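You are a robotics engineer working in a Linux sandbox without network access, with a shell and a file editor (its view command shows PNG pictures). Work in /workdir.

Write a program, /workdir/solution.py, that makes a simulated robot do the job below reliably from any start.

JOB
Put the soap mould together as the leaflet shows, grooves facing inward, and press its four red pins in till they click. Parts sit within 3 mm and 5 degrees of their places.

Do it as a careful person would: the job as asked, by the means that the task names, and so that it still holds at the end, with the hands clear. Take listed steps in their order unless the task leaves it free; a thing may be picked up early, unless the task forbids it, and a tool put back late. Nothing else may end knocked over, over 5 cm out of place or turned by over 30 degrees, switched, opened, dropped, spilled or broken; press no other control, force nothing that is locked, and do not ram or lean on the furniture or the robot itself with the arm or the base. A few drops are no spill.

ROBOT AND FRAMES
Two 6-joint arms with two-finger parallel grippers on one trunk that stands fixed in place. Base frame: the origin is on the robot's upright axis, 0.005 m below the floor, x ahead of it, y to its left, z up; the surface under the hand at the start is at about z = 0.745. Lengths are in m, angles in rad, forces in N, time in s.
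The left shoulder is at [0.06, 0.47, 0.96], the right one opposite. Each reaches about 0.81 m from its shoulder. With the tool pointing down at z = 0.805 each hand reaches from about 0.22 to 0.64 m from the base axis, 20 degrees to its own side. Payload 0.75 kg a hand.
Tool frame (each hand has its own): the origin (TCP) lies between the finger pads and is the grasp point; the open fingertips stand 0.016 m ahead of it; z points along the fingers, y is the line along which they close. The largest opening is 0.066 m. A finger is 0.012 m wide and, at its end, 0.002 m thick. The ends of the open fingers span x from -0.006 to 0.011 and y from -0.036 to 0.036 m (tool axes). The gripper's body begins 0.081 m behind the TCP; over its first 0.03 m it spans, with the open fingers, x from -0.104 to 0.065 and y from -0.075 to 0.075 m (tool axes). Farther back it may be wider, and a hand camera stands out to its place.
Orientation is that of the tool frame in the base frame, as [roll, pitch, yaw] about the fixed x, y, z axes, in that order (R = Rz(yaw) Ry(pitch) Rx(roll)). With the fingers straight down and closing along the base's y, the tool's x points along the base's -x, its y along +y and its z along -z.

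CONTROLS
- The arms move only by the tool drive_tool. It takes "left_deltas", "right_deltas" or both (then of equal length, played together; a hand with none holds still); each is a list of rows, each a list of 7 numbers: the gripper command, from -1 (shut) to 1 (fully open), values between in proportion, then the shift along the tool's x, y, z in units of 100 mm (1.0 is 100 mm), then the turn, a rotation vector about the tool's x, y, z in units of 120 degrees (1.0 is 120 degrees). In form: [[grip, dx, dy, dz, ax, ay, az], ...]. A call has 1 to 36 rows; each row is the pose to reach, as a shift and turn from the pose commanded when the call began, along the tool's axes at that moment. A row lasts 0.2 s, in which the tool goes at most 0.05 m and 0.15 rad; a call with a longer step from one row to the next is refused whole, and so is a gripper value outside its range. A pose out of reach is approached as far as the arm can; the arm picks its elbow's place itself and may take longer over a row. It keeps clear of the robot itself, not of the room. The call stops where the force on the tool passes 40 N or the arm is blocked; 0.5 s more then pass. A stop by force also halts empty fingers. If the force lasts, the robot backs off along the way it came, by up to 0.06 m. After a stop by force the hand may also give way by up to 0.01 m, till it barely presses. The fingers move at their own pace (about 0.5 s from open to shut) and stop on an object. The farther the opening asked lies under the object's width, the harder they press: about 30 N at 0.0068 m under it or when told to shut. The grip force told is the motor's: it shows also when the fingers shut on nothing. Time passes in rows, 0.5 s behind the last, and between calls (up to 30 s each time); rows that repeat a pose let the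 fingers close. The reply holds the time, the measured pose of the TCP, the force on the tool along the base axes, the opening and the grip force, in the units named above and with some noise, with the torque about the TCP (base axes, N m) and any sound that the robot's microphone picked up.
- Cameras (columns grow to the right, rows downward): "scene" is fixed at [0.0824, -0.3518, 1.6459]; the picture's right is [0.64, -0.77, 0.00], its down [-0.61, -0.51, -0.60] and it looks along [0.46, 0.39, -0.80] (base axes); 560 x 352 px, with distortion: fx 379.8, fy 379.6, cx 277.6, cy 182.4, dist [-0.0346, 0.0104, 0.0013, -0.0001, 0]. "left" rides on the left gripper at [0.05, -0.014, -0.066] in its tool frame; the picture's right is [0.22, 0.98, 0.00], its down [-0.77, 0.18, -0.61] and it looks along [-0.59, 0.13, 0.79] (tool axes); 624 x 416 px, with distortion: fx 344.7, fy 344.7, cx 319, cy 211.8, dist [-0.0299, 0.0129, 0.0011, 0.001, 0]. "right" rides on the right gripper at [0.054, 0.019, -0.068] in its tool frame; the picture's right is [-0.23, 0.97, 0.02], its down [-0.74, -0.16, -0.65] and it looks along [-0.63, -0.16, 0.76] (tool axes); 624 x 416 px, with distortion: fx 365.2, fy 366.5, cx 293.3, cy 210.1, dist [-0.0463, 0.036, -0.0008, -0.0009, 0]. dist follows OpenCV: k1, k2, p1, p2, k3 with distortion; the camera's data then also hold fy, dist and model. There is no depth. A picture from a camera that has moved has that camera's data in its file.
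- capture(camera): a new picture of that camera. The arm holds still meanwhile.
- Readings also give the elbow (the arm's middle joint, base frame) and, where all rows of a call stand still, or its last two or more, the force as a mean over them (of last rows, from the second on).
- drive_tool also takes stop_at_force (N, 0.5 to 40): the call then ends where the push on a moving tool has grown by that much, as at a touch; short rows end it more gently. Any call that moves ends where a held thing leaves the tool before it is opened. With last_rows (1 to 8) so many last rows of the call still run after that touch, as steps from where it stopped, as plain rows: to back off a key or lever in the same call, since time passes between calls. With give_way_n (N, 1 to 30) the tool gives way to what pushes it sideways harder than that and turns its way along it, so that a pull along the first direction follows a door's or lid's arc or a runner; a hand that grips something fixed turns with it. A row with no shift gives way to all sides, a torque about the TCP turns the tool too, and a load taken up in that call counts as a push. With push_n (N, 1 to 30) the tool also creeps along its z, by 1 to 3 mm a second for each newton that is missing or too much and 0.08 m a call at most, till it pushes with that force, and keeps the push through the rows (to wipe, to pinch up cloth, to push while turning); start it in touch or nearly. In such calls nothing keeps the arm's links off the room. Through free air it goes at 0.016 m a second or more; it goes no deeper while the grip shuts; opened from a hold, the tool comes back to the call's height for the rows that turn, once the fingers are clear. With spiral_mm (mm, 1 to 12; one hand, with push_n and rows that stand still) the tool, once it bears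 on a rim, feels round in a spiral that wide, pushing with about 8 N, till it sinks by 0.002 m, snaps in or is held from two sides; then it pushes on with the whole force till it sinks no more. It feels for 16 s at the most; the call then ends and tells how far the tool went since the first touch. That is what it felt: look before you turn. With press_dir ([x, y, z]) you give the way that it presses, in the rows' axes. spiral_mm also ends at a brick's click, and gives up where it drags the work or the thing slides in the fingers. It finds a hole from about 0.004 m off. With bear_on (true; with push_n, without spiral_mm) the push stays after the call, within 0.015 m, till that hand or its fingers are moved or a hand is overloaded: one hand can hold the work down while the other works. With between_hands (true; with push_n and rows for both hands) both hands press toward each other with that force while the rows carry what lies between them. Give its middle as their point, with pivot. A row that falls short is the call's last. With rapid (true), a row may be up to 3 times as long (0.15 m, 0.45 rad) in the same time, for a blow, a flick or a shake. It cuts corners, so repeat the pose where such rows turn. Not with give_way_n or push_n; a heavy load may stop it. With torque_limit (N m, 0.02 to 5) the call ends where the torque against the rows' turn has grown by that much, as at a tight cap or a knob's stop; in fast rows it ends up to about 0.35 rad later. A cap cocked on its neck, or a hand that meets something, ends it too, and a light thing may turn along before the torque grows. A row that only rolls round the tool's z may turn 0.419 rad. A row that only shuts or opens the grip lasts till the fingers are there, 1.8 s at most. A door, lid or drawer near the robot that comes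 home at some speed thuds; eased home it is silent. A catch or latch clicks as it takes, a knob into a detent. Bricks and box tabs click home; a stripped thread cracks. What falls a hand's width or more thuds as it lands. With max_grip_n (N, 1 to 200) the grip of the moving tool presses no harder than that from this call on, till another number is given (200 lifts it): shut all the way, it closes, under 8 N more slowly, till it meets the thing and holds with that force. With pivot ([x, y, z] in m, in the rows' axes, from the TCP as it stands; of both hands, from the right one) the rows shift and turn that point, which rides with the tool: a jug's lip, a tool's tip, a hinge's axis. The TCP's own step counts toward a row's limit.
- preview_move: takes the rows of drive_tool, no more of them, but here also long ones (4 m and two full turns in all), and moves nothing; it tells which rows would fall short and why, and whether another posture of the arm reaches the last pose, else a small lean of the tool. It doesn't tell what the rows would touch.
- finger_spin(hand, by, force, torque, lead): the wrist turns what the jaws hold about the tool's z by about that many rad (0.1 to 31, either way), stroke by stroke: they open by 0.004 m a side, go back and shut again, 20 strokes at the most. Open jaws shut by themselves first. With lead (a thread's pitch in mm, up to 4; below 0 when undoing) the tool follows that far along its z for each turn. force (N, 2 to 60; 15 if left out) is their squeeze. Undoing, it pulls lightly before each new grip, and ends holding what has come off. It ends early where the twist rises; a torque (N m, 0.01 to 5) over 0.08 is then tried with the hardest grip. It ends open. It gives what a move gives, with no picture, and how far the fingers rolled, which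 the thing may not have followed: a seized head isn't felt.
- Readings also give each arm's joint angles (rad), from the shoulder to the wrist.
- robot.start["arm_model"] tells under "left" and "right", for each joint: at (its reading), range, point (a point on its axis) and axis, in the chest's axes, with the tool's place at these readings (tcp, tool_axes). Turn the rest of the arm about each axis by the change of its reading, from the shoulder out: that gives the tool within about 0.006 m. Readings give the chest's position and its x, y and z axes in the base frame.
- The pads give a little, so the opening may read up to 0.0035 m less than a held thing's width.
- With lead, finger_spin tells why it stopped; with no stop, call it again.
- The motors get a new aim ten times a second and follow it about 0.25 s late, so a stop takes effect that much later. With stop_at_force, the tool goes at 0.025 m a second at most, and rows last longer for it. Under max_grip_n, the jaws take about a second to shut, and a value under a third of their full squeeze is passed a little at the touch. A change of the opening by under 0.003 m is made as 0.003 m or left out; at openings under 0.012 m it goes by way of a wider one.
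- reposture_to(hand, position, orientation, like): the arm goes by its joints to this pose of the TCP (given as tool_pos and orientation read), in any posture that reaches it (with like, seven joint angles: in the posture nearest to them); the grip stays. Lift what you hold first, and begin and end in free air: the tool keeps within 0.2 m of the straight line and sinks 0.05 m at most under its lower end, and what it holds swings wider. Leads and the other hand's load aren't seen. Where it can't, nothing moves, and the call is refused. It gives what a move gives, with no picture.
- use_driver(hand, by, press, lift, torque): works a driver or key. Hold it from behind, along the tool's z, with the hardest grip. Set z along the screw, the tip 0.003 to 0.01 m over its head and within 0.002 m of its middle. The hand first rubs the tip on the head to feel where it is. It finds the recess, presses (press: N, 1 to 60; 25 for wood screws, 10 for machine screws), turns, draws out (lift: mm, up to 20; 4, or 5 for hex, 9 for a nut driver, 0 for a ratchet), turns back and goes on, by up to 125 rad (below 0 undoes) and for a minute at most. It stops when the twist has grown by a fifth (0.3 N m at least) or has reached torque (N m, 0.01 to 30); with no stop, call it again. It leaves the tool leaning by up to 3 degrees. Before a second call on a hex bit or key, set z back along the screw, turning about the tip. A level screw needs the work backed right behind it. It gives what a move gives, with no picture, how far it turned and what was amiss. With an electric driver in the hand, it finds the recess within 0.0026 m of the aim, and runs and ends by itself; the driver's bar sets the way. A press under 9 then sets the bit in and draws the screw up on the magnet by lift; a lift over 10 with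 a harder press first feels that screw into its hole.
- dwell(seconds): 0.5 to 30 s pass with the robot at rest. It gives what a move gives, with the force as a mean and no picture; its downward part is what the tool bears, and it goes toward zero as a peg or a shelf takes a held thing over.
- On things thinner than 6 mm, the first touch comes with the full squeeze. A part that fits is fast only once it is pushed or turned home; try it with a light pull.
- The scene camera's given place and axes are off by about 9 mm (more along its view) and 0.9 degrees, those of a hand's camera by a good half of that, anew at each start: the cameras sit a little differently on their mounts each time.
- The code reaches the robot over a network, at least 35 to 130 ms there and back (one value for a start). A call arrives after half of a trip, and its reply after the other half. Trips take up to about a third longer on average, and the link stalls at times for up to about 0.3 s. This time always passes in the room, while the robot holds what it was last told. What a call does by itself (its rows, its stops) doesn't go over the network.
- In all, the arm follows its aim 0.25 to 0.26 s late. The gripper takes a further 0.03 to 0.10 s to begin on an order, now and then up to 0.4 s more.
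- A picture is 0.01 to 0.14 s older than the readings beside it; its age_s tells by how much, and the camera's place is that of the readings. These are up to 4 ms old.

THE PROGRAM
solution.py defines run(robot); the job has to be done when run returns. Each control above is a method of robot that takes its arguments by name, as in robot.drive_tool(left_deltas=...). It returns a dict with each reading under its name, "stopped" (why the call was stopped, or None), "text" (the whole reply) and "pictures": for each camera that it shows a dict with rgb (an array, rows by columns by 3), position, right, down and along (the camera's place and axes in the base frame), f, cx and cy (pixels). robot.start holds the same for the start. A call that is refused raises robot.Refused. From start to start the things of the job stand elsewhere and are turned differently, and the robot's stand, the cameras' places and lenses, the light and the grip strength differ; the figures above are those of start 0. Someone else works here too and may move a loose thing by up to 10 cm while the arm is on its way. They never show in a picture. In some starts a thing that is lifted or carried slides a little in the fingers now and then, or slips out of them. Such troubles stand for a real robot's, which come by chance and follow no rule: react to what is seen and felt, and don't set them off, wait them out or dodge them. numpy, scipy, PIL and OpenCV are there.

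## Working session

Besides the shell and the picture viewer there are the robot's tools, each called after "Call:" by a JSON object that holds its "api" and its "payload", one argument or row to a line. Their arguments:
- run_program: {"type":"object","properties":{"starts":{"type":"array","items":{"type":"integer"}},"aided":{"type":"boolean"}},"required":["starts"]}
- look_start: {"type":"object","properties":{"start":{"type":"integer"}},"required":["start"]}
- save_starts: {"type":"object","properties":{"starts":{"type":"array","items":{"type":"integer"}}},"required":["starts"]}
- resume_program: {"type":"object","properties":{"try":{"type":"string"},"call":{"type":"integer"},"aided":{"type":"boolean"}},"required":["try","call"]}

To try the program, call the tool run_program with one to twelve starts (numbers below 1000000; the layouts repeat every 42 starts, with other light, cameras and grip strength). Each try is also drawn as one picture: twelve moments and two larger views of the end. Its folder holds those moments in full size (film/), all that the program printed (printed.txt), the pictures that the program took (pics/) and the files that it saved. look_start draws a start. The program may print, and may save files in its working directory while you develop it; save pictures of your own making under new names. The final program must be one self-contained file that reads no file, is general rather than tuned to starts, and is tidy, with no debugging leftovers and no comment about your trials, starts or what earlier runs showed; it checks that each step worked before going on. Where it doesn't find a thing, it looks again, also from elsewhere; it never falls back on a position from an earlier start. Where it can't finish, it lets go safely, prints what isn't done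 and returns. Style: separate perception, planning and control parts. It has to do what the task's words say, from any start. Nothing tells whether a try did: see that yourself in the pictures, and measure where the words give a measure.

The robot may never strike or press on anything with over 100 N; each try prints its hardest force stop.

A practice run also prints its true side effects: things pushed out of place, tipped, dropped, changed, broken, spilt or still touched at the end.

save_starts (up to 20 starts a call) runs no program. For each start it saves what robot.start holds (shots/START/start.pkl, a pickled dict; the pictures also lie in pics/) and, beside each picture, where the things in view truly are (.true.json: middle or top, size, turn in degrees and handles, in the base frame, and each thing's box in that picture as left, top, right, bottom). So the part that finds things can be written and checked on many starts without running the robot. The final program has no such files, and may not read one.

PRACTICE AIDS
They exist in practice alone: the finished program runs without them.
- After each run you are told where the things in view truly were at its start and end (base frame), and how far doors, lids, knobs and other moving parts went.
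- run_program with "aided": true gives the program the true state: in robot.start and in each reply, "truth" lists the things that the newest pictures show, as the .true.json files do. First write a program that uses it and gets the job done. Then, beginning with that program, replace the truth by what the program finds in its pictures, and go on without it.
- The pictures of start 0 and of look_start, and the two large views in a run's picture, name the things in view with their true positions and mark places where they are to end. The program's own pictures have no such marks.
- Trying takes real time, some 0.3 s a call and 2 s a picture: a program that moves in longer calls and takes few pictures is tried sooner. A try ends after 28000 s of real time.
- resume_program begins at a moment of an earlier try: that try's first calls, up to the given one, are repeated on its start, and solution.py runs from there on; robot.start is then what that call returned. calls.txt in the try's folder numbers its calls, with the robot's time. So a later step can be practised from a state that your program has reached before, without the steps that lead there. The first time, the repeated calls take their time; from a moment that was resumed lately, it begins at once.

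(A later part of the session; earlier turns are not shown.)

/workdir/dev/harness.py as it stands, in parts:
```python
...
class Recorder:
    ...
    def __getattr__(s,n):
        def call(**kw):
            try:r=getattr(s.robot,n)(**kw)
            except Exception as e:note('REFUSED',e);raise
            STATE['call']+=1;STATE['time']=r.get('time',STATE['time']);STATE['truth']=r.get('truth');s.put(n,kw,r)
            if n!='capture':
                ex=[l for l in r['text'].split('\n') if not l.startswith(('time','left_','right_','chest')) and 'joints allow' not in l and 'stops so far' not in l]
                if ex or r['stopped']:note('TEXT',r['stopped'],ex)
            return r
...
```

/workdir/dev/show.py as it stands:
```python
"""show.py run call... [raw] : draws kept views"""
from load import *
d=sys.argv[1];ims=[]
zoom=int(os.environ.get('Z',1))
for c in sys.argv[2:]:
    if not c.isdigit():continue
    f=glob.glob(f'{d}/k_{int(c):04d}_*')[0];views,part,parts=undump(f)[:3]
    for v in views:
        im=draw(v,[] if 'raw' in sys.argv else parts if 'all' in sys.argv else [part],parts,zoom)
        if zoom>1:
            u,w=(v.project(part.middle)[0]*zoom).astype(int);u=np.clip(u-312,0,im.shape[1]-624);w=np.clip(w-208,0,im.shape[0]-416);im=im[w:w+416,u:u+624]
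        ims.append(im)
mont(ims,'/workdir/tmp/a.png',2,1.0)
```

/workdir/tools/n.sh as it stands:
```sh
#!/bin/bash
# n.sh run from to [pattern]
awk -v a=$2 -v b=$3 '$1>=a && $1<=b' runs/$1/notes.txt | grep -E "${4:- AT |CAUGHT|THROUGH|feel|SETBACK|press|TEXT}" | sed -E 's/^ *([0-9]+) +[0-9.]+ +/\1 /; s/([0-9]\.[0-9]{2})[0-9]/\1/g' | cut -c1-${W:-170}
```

```bash
cd /workdir && export OPENBLAS_NUM_THREADS=1 && sed -i "s/ and 'stops so far' not in l\]/ and 'so far' not in l]/" dev/harness.py; grep -m2 -A1 "heard: snap" runs/024_start16/notes.txt | cut -c1-200; W=150 tools/n.sh 024_start8 555 573 "shift|turn|load|mould"; Z=2 python dev/show.py runs/024_start8 555 559 573
```

```text
 404  557.4 TEXT None ['heard: snap']
 404  557.4  press 14 13.929 [-1.3 -1.3 2.7] [8.0 5.0 16.9]
--
 537  726.7 TEXT None ['heard: snap', 'hardest press of base, trunk or arm so far: 33 N']
 537  726.7  press 20 15.953 [-1.3 -1.3 1.3] [7.3 5.5 19.8]
555 load 0.46 0.46 [-0.5 -0.1 -0.2 -0.8 7.0 0.5] 17.30
555 mould 0.76 [0.0 0.0 0.0] [-0.0 0.0 0.0 0.0] [-0.0 0.0 -0.0 -0.0] [0.1 -0.1 0.1 -0.1] [-0.1 0.0 -0.1 -0.0]
555 shift [-3.1 1.6 -6.1] [-0.7 -0.4 -0.1 -0.1 0.8 -0.0]
556 shift [-1.4 1.6 -6.0] [-0.7 -0.5 -0.3 -0.2 1.2 -0.0]
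559 load 0.47 0.47 [-0.2 -0.1 -0.2 -3.0 2.9 1.4] 17.30
559 mould 0.76 [0.0 0.1 0.1] [-0.0 0.0 0.0 0.0] [-0.0 0.0 -0.0 -0.0] [0.1 -0.1 0.1 -0.2] [-0.1 0.0 -0.1 -0.0]
559 shift [4.9 1.8 -1.7] [-0.4 0.1 0.0 0.0 1.0 0.0]
560 shift [-1.9 -2.7 -5.9] [-1.3 -0.4 0.0 -0.3 0.8 0.0]
561 shift [2.0 8.0 -2.7] [0.1 -0.3 0.0 0.1 1.0 0.0]
562 shift [1.6 -1.7 -5.5] [0.2 -0.8 -0.1 0.2 0.7 -0.0]
563 shift [0.5 0.0 -6.2] [0.4 -2.6 -0.1 0.3 0.3 -0.0]
564 shift [-3.6 3.7 -6.3] [-0.2 -0.5 -0.4 0.1 1.6 -0.1]
565 shift [1.2 -1.3 -4.1] [0.2 -0.8 0.1 0.1 1.2 0.0]
566 shift [0.4 -0.7 -3.5] [-0.2 -0.5 -0.1 0.0 1.2 -0.0]
573 mould 0.68 [0.5 0.3 -1.0] [-0.0 0.0 0.0 0.0] [0.0 -0.0 -0.0 -0.0] [-0.1 -0.4 -0.1 -0.1] [0.2 -0.3 0.2 -0.5]
```

View /workdir/tmp/a.png

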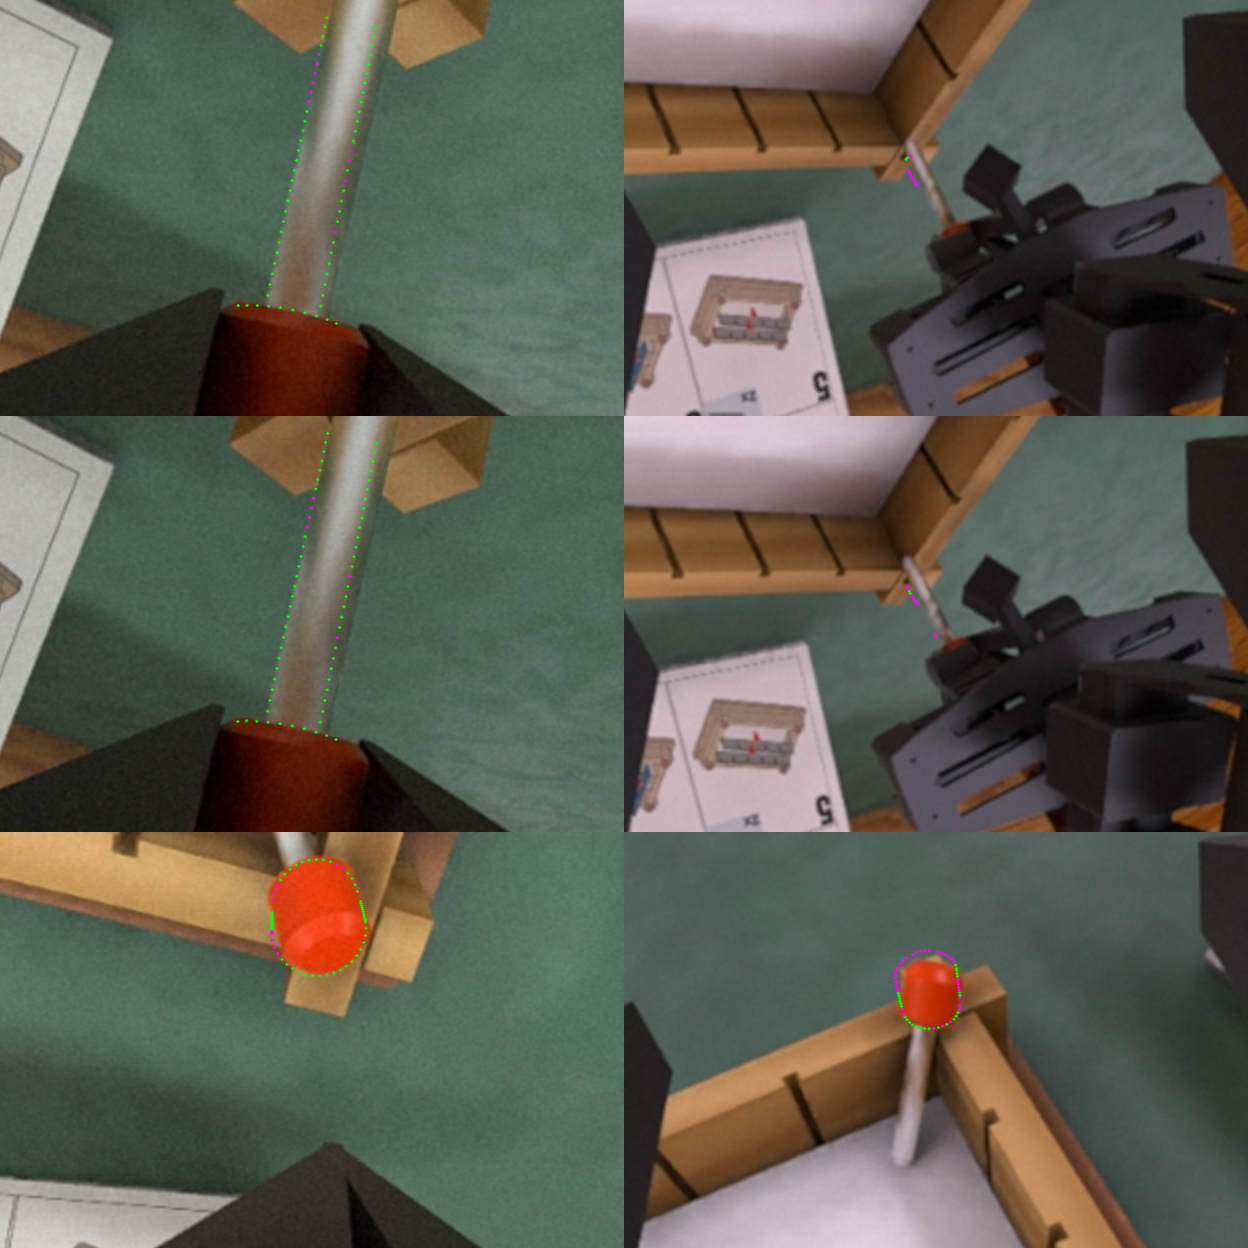

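```bash
cd /workdir && sed -n '/^class View/,/def pixels/p; /^def best_twist/,$p' src/d_vision.py; grep -hE "watcher|ROUTE" runs/024*/notes.txt | grep -A1 "pin fit" | grep watcher | awk '{printf "%s/%s ", $4,$5}'; echo; W=150 tools/n.sh 024_start0 245 420 " AT |CAUGHT|THROUGH|PLACED|ROUTE| mould "
```

```text
class View:
    """A picture with its camera's pose and a mask of where the robot hides the table."""

    def __init__(self, picture, arms, arm=None):
        self.rgb = np.ascontiguousarray(picture["rgb"], np.uint8)
        self.focal = np.array([picture["f"], picture.get("fy", picture["f"])])
        self.centre = np.array([picture["cx"], picture["cy"]])
        self.distortion = np.array(picture.get("dist", np.zeros(5)))
        self.arm, self.reckoned = arm, camera_pose(picture)
        self.postures = {each: (each.joints, each.opening) for each in arms}
        self.reckon()

    @property
    def joints(self):
        return self.postures[self.arm][0]

    def reckon(self):
        """Works out the camera's pose and the mask from the arms' present calibration."""
        self.pose = self.reckoned = self.arm.camera(self.joints) if self.arm else self.reckoned
        self.hidden = np.zeros(self.rgb.shape[:2], np.uint8)
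        for arm, posture in self.postures.items():
            self.hide(arm, *posture)
        self.hidden = cv2.dilate(self.hidden, np.ones((7, 7), np.uint8))
        self.hidden[:2] = self.hidden[-2:] = self.hidden[:, :2] = self.hidden[:, -2:] = 1

    def hide(self, arm, joints, opening):
        tool, heights = arm.tool(joints), np.linspace(FINGER[0, 0], FINGER[-1, 0], 16)
        for finger in finger_points(opening, heights):
            pixels, depth = self.project(apply(tool, finger).reshape(4, -1, 3))
            for k in range(len(heights) - 1):
                corners = pixels[:, k:k + 2][depth[:, k:k + 2] > 0.004]
                if len(corners) > 2:
                    hull = cv2.convexHull(np.round(corners).astype(np.int32))
                    cv2.fillConvexPoly(self.hidden, hull, 1)
                    cv2.polylines(self.hidden, [hull], True, 1, 7 if arm is self.arm else 1)
        if arm is not self.arm:
            centres, radii = arm.balls(joints, opening)
            body = apply(inverse(tool), centres)[:, 2] < -0.065
            for pixel, depth, radius in zip(*self.project(centres[body]), radii[body]):
                if depth > radius:
                    size = 1.1 * radius * self.focal[0] / depth
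                    cv2.circle(self.hidden, (int(pixel[0]), int(pixel[1])), int(size), 1, -1)

    def pixels(self, local):
def best_twist(views, parts, scene, twists, pivot, radius, blur=2):
    """Of many small twists of some parts about a pivot, the one that lays most edges on edges."""
    traces = trace_all(views, parts, scene, radius)
    if not traces:
        return np.zeros(6)
    for trace in traces:
        trace.match(1.0)
    slopes = np.concatenate([trace.slopes(pivot) for trace in traces])
    response = np.concatenate([trace.response * trace.weight[:, None] for trace in traces])
    stride = 1 + len(slopes) * len(twists) // 4_000_000
    slopes, response = slopes[::stride], response[::stride].astype(np.float32)
    response = cv2.GaussianBlur(cv2.dilate(response, np.ones((1, 2 * blur + 1))), (4 * blur + 1, 1), blur)
    response[:, [0, -1]] = 0
    column = np.clip(2 * (twists @ slopes.T + radius) + 0.5, 0, response.shape[1] - 1).astype(np.int16)
    modesty = 1 - 0.08 * length(twists / (np.abs(twists).max(0) + 1e-3))
    return twists[(response[np.arange(len(slopes)), column].sum(1) * modesty).argmax()]
0.660/0.778 1.176/0.528 0.901/0.694 0.714/0.583 0.822/0.750 0.784/0.639 1.411/0.250 0.800/0.778 1.088/0.639 0.855/0.750 0.876/0.500 0.927/0.583 0.669/0.750 0.960/0.694 1.061/0.639 0.967/0.611 0.701/0.778 0.690/0.722 0.651/0.611 1.049/0.639 1.185/0.583 0.944/0.639 0.792/0.667 0.784/0.639 0.965/0.556 1.475/0.667 0.942/0.694 1.033/0.750 0.938/0.639 0.648/0.750 1.051/0.667 0.640/0.778 0.719/0.583 1.055/0.639 1.028/0.583 1.101/0.667 0.660/0.639 0.651/0.639 5.142/0.000 1.021/0.583 1.128/0.639 1.121/0.611 0.972/0.583 0.841/0.583 0.768/0.750 0.847/0.611 0.963/0.611 
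249 mould 0.63 [0.1 0.1 -0.0] [-1.0 -0.6 -1.0 -1.6] [-0.0 -1.6 -0.0 -0.2]
249 PLACED long wall 1 True [-0.0 -1.6 0.4 -0.0 -0.2 0.4 -0.0 -0.8 0.4]
249 ROUTE 0.7 short wall pick L x28 z21 t-0d at [570.3 329.9]
259 ROUTE 0.1 short wall fit L 1
263 mould 0.75 [-0.1 0.2 -1.2] [-0.8 -0.2 -0.8 -2.0] [-0.1 -1.8 -0.1 0.0]
263 AT 41.85 [-4.9 -6.0 81.9 -5.0 -2.8 79.1 -4.4 -3.9 80.5] push -0.51
266 mould 0.74 [-0.0 0.0 -0.8] [-0.7 0.0 -0.7 -2.1] [-0.2 -1.9 -0.2 0.1]
266 AT 41.85 [-0.1 1.3 55.8 -0.1 1.8 55.1 0.0 1.2 55.4] push -0.40
275 mould 0.72 [-0.1 0.1 -0.3] [-0.7 0.1 -0.7 -2.1] [-0.1 -2.0 -0.2 0.1]
275 AT 41.85 [-0.4 0.3 44.4 -0.4 -0.5 46.5 -0.8 0.2 45.4] push -1.37
282 mould 0.72 [-0.1 0.0 -0.3] [-0.7 0.1 -0.7 -2.1] [-0.2 -2.0 -0.2 0.1]
282 AT 41.85 [0.2 -1.2 43.6 0.2 -0.8 45.1 -0.1 0.2 44.3] push 0.56
289 mould 0.72 [0.0 0.0 -0.1] [-0.6 0.2 -0.6 -2.1] [-0.1 -1.9 -0.1 0.1]
289 AT 41.85 [1.1 -1.1 41.1 1.1 -1.0 44.6 0.4 0.4 42.8] push -0.06
296 mould 0.73 [0.0 0.0 -0.1] [-0.5 0.2 -0.5 -2.0] [-0.1 -1.9 -0.1 0.1]
296 AT 41.85 [-0.9 -0.1 42.8 -0.9 -0.3 44.4 -1.2 1.2 43.6] push -3.52
299 mould 0.72 [-0.0 -0.1 -0.1] [-0.5 0.1 -0.5 -1.9] [-0.2 -1.9 -0.2 0.1]
299 AT 41.85 [1.5 -0.1 35.4 1.5 -0.0 37.5 1.0 1.4 36.5] push -6.25
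299 THROUGH short wall 1 (41.8, 'long wall') attempt 0
304 mould 0.71 [-0.1 -0.1 -0.2] [-0.8 0.1 -0.8 -1.9] [-0.1 -1.9 -0.1 0.1]
304 AT 20.32 [0.5 -0.1 22.9 0.5 -0.0 22.3 0.6 1.0 22.6] push -3.15
311 mould 0.69 [0.0 0.1 1.3] [-0.6 0.2 -0.6 -0.7] [-0.2 -1.9 -0.2 0.1]
311 AT 20.32 [0.2 -0.7 7.2 -0.4 1.1 22.6 -3.2 0.9 14.8] push -1.31
311 CAUGHT short wall 1 (20.29999999999997, 'long wall') [7.2 22.6]
318 mould 0.70 [-0.0 -0.0 -0.9] [-0.7 0.0 -0.7 -1.6] [-0.2 -1.7 -0.2 0.1]
318 AT 20.32 [-1.1 -0.4 9.3 -1.7 2.0 25.2 -4.6 1.6 17.1] push 0.92
318 CAUGHT short wall 1 (20.29999999999997, 'long wall') [9.3 25.2]
328 mould 0.69 [-0.0 0.2 1.4] [-0.5 0.2 -0.5 -0.2] [-0.3 -1.7 -0.3 0.1]
328 AT 20.32 [0.5 -0.4 7.1 -0.1 0.9 22.5 -2.9 0.4 14.6] push -3.65
331 mould 0.69 [-0.0 0.3 1.5] [0.4 0.6 0.4 0.2] [-0.7 -2.1 -0.7 0.1]
331 AT 20.32 [-0.9 1.2 34.8 -0.9 0.3 34.8 -0.9 0.7 34.8] push -5.64
339 mould 0.69 [-0.2 0.0 0.6] [0.7 0.8 0.7 0.3] [-0.9 -2.7 -0.9 0.2]
339 AT 20.32 [0.4 0.4 25.4 0.4 -0.3 23.7 0.8 -0.3 24.5] push -0.75
346 mould 0.70 [-0.2 -0.2 -0.2] [0.6 0.8 0.6 -0.0] [-0.7 -2.8 -0.7 0.3]
346 AT 20.32 [-1.5 0.7 27.2 -1.5 1.1 26.1 -1.3 0.6 26.7] push -1.14
353 mould 0.72 [-0.1 -0.1 0.1] [0.6 0.7 0.6 -0.1] [-0.5 -2.8 -0.5 0.3]
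353 AT 20.32 [-1.5 0.7 27.2 -1.5 0.8 26.1 -1.3 0.5 26.7] push 0.05
360 mould 0.71 [-0.0 -0.0 0.1] [0.5 0.7 0.5 -0.2] [-0.3 -2.8 -0.4 0.3]
360 AT 20.32 [-1.5 0.7 27.2 -1.5 0.6 26.1 -1.3 0.4 26.6] push -0.33
367 mould 0.60 [0.1 0.2 0.5] [0.7 0.7 0.7 0.6] [-0.5 -2.8 -0.5 0.3]
367 AT 20.32 [0.1 -0.5 11.6 -0.1 0.9 22.1 -2.1 0.2 16.8] push -0.56
367 CAUGHT short wall 1 (20.29999999999997, 'long wall') [11.6 22.1]
375 mould 0.52 [-0.0 0.4 3.1] [1.5 0.8 1.5 1.2] [-0.4 -2.8 -0.4 0.3]
375 AT 20.32 [0.3 -0.2 12.1 0.1 -1.4 22.2 -1.8 -0.9 17.1] push -3.33
375 CAUGHT short wall 1 (20.29999999999997, 'long wall') [12.1 22.2]
385 mould 0.68 [-0.3 0.3 2.6] [2.0 0.7 2.0 1.4] [-0.5 -2.8 -0.5 0.3]
385 AT 20.32 [0.3 0.0 8.6 -0.2 -0.9 22.2 -2.7 -0.0 15.3] push -0.48
388 mould 0.65 [-0.3 -0.2 -0.9] [1.2 0.5 1.2 1.3] [-0.1 -2.7 -0.2 0.2]
388 AT 20.32 [-1.0 0.2 35.3 -1.0 1.6 34.7 -0.9 0.7 35.0] push -7.42
396 mould 0.69 [-0.2 0.1 -0.5] [0.9 0.1 0.9 0.4] [-0.2 -2.9 -0.2 0.3]
396 AT 20.32 [-1.6 1.2 28.0 -1.6 1.7 24.4 -0.9 0.7 26.2] push 0.81
403 mould 0.70 [-0.5 -0.0 0.4] [0.6 -0.0 0.6 -0.2] [-0.1 -3.1 -0.2 0.3]
403 AT 20.32 [-1.4 0.7 29.6 -1.4 1.3 28.4 -1.2 0.4 29.0] push 0.83
409 mould 0.72 [-0.3 0.2 1.4] [0.8 0.0 0.8 -0.8] [-0.2 -3.3 -0.3 0.3]
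409 AT 20.32 [-0.1 0.2 22.6 -0.1 -0.5 21.3 0.1 -0.7 21.9] push -1.58
412 mould 0.73 [-0.1 0.1 0.6] [0.9 -0.1 0.9 -1.3] [-0.3 -3.2 -0.3 0.3]
412 AT 20.32 [-0.1 0.5 20.7 -0.1 -0.6 21.4 -0.3 -0.6 21.1] push 3.56
412 CAUGHT short wall 1 (20.29999999999997, 'long wall') [20.7 21.4]
420 mould 0.43 [-0.1 -0.1 0.2] [0.5 -0.3 0.5 -1.8] [-0.3 -3.2 -0.3 0.3]
420 AT 20.32 [-2.7 0.1 20.7 -2.7 -0.1 21.4 -2.8 -0.4 21.1] push 3.22
420 CAUGHT short wall 1 (20.29999999999997, 'long wall') [20.7 21.4]
```

```bash
cd /workdir && for r in runs/024*; do awk '/ROUTE/{r=$0} / AT /{a=$0} /PLACED long wall/{if(a!=""){print substr(a,15); print "      ", $6,$7,$8,$9,$10,$11,$12,$13,$14,$15,$16}; a=""}' $r/notes.txt | head -4 | sed -E 's/AT [0-9.]+ //; s/push.*//' | paste - - | sed "s/^/${r#runs/024_start} /"; done; W=150 tools/n.sh 024_start5 205 330 " AT |CAUGHT|THROUGH|PLACED|ROUTE| mould " | sed -E 's/mould [0-9.]+ \[[^]]*\]//' | paste -s | sed -E 's/\t([0-9]+) AT [0-9.]+/ AT/g' | tr '\t' '\n'
```

```text
0 T 3.905 [-0.0 -0.7 0.4 -0.0 -2.7 -0.9 0.2 -4.1 -0.0] 	       0 False [-0.2 -1.4 -0.5 -0.2 -2.7 -0.4 -0.2 -2.3 -0.4]
0 T 3.905 [-0.2 0.3 1.4 -0.2 -0.0 1.5 -0.2 0.9 1.4] 	       1 True [-0.0 -1.6 0.4 -0.0 -0.2 0.4 -0.0 -0.8 0.4]
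10 T 3.941 [-0.2 0.1 1.3 -0.2 -0.1 1.3 -0.2 0.0 1.3] 	       0 True [0.3 -0.1 0.1 0.3 -0.1 0.1 0.3 0.0 0.1]
10 T 3.941 [0.5 0.1 0.8 0.5 -0.0 1.0 0.5 0.6 0.9] 	       1 True [0.6 0.2 0.4 0.6 -0.4 0.4 0.6 -0.0 0.4]
13 T 4.041 [0.0 0.5 1.4 0.0 0.3 0.6 0.1 -0.2 1.0] 	       0 True [-0.1 1.5 0.3 -0.1 0.7 0.1 -0.1 0.7 0.2]
13 T 4.041 [0.4 -0.9 0.2 0.4 -0.7 0.5 0.3 -1.6 0.4] 	       1 True [0.1 -0.9 0.2 0.1 -0.9 0.3 0.1 -0.7 0.2]
16 T 3.869 [0.2 -0.2 0.2 0.2 0.4 0.4 0.2 -1.1 0.3] 	       0 True [0.3 -0.4 -0.1 0.3 0.4 -0.1 0.3 -0.1 -0.1]
16 T 3.869 [0.3 -0.4 1.1 0.3 -0.5 0.9 0.3 -0.9 1.0] 	       1 True [1.0 -0.5 0.4 1.0 0.1 0.6 1.0 -0.6 0.5]
2 T 3.992 [-0.3 -0.4 0.4 -0.3 -0.3 0.1 -0.2 -0.8 0.2] 	       0 True [0.5 0.3 0.3 0.5 0.3 0.1 0.5 0.2 0.2]
2 T 3.992 [0.1 0.1 0.5 0.1 0.0 0.4 0.1 0.5 0.4] 	       1 True [0.2 -0.1 0.5 0.2 -0.0 0.3 0.3 0.3 0.4]
4 T 3.833 [-0.0 0.1 0.6 -0.0 0.1 0.6 -0.0 -1.1 0.6] 	       0 True [-0.3 -0.0 -0.4 -0.3 0.2 0.3 -0.4 0.0 -0.0]
4 T 3.833 [-0.0 -0.2 1.6 -0.0 -0.2 1.2 0.1 0.9 1.4] 	       1 True [1.5 0.4 0.5 1.5 0.8 0.1 1.5 0.2 0.3]
5 T 3.992 [-0.3 0.1 0.4 -0.3 0.5 1.4 -0.4 0.1 0.9] 	       0 True [-0.5 -0.4 0.1 -0.5 0.6 0.3 -0.6 0.2 0.2]
5 T 3.992 [0.1 -0.3 0.5 0.1 -0.2 0.9 0.0 0.4 0.7] 	       1 True [-0.0 -0.6 -0.1 -0.0 -0.4 0.5 -0.1 -0.7 0.2]
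6 T 3.835 [0.5 -0.5 1.0 0.5 -0.2 1.5 0.4 -0.5 1.2] 	       0 True [0.9 -1.0 0.2 0.9 -0.9 -0.2 1.0 -1.2 -0.0]
6 T 3.835 [-0.5 0.3 0.1 -0.5 0.3 0.5 -0.6 1.5 0.2] 	       1 True [-0.4 0.2 0.0 -0.4 0.4 0.3 -0.5 0.1 0.1]
7 T 3.998 [-0.6 0.1 0.7 -0.6 0.2 1.8 -0.8 -1.0 1.2] 	       0 True [-0.4 -0.1 0.2 -0.4 -0.3 -0.1 -0.3 -0.4 0.0]
7 T 3.998 [-0.1 -0.3 0.9 -0.1 0.3 0.8 -0.1 -0.0 0.9] 	       1 True [-0.0 -0.9 0.5 -0.1 0.6 0.8 -0.1 -0.5 0.7]
8 T 3.794 [-0.3 0.1 1.6 -0.3 0.2 2.2 -0.3 0.8 1.9] 	       0 True [-0.2 -0.6 -0.1 -0.2 -0.3 -0.3 -0.2 -0.0 -0.2]
8 T 3.794 [-0.4 0.2 1.5 -0.4 0.1 0.7 -0.3 -0.9 1.0] 	       1 True [-0.8 -0.7 -0.3 -0.8 -0.6 -0.4 -0.7 -0.8 -0.3]
9 T 3.810 [0.0 -0.0 2.1 0.0 0.5 -0.0 0.3 0.4 1.0] 	       0 True [-0.0 -0.1 -0.2 -0.0 0.0 -0.3 -0.0 -0.3 -0.2]
9 T 3.810 [0.0 -0.1 0.5 0.0 0.2 0.7 -0.0 1.1 0.6] 	       1 True [0.0 -0.4 0.1 0.0 0.1 0.5 -0.0 -0.4 0.3]
206 ROUTE 0.0 short wall fit L 1
211  [0.1 -0.8 0.1 -0.6] [-0.4 -0.7 -0.4 0.4] AT [1.8 -2.4 64.5 1.8 -2.9 66.4 1.4 -2.3 65.4] push -6.32
214  [0.1 -0.9 0.1 -0.7] [-0.4 -0.6 -0.4 0.4] AT [-1.1 -1.4 53.8 -1.1 -0.9 54.4 -1.2 -1.0 54.1] push -0.10
221  [0.2 -0.9 0.2 -0.7] [-0.3 -0.6 -0.3 0.3] AT [-0.1 1.5 44.6 -0.1 1.2 44.4 -0.1 1.4 44.5] push 0.01
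228  [0.2 -1.0 0.2 -0.7] [-0.3 -0.6 -0.3 0.3] AT [0.7 -0.6 44.0 0.7 -0.2 45.6 0.3 -0.4 44.8] push 0.31
232  [0.2 -1.0 0.2 -0.7] [-0.2 -0.5 -0.2 0.2] AT [0.6 -0.5 44.1 0.6 -0.1 45.6 0.3 -0.3 44.8] push -0.72
237  [0.2 -1.0 0.2 -0.7] [-0.2 -0.5 -0.2 0.2] AT [-0.7 -0.2 39.9 -0.7 -0.4 38.9 -0.5 -0.6 39.4] push -1.43
237 THROUGH short wall 1 (41.8, 'long wall') attempt 0
244  [0.1 -1.0 0.1 -0.9] [0.0 -0.5 0.0 0.3] AT [-1.0 -0.3 21.5 -1.0 -0.3 23.2 -1.3 -0.4 22.3] push 0.31
251  [0.1 -0.9 0.1 -1.1] [0.2 -0.5 0.2 0.3] AT [-0.3 0.2 24.4 -0.3 -0.1 25.1 -0.4 1.1 24.7] push 0.26
256  [0.2 -0.3 0.2 -1.5] [0.2 -0.6 0.2 0.8] AT [-0.7 1.3 23.2 -1.0 -0.7 12.3 1.4 1.0 17.7] push 0.36
256 CAUGHT short wall 1 (20.29999999999997, 'long wall') [23.2 12.3]
259  [0.3 -0.8 0.3 -1.8] [0.3 -0.7 0.3 1.7] AT [-0.7 1.6 24.0 -1.3 -1.2 8.2 2.2 1.0 16.0] push -2.02
259 CAUGHT short wall 1 (20.29999999999997, 'long wall') [24.0 8.2]
267  [-2.8 -5.9 -2.8 -7.4] [0.2 -0.7 0.2 1.8] AT [1.4 -1.3 20.3 0.8 0.2 4.1 4.4 0.4 12.0] push -3.53
270  [-3.2 -5.4 -3.2 -6.7] [0.2 -0.9 0.2 2.6] AT [2.4 -2.8 24.3 2.4 -0.7 26.9 1.9 -1.7 25.6] push -0.19
273  [-3.4 -5.4 -3.4 -6.2] [0.2 -1.0 0.2 3.2] AT [-1.4 -2.3 22.6 -1.5 0.4 25.1 -2.0 -1.0 23.9] push 0.83
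280  [-4.2 -5.3 -4.2 -5.4] [0.3 -1.0 0.3 3.0] AT [-0.7 -0.1 22.2 -0.7 -0.8 23.5 -0.9 0.4 22.8] push -0.02
287  [-4.5 -5.6 -4.5 -4.8] [0.4 -0.9 0.3 2.7] AT [-0.5 -0.2 22.1 -0.5 -0.4 23.5 -0.7 0.6 22.8] push 0.78
290  [-4.6 -5.7 -4.6 -4.5] [0.3 -0.9 0.2 2.5] AT [-1.6 -0.2 21.9 -1.6 -0.2 21.8 -1.6 0.7 21.9] push 3.75
290 CAUGHT short wall 1 (20.29999999999997, 'long wall') [21.9 21.8]
296  [-4.2 -4.8 -4.2 -4.7] [0.2 -0.9 0.2 2.5] AT [-3.8 -0.1 21.6 -3.8 0.4 21.9 -3.9 1.1 21.8] push 5.34
296 CAUGHT short wall 1 (20.29999999999997, 'long wall') [21.6 21.9]
306  [-4.2 -4.5 -4.2 -4.6] [-0.1 -0.8 -0.1 2.3] AT [0.6 0.0 22.0 0.6 0.8 21.6 0.7 1.0 21.8] push 1.17
309  [-3.8 -5.0 -3.8 -4.5] [-0.4 -0.8 -0.4 2.1] AT [4.6 -0.1 22.8 4.6 -0.6 25.1 4.1 0.1 24.0] push -6.46
311  [-3.7 -5.1 -3.7 -4.4] [-0.4 -0.7 -0.5 1.9] AT [4.6 0.2 22.8 4.6 -0.4 25.1 4.1 0.4 23.9] push -6.46
314  [-3.5 -4.3 -3.5 -4.5] [-0.5 -0.5 -0.5 0.8] AT [1.3 0.3 23.1 1.3 -0.1 22.7 1.3 -0.4 22.9] push -5.97
318  [-3.4 -3.6 -3.4 -4.6] [-0.7 -0.5 -0.7 0.2] AT [1.1 0.1 23.9 1.1 0.0 22.7 1.3 -0.5 23.3] push -3.30
322  [-3.4 -3.3 -3.4 -4.6] [-0.9 -0.5 -0.9 -0.2] AT [-0.2 0.3 24.9 -0.2 0.6 22.5 0.3 -0.2 23.7] push -2.67
328  [-3.4 -3.4 -3.4 -5.1] [-0.9 -0.6 -0.9 0.4] AT [-1.5 0.3 19.4 -1.5 0.6 21.7 -1.9 -0.2 20.5] push 3.45
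328 CAUGHT short wall 1 (20.29999999999997, 'long wall') [19.4 21.7]
```

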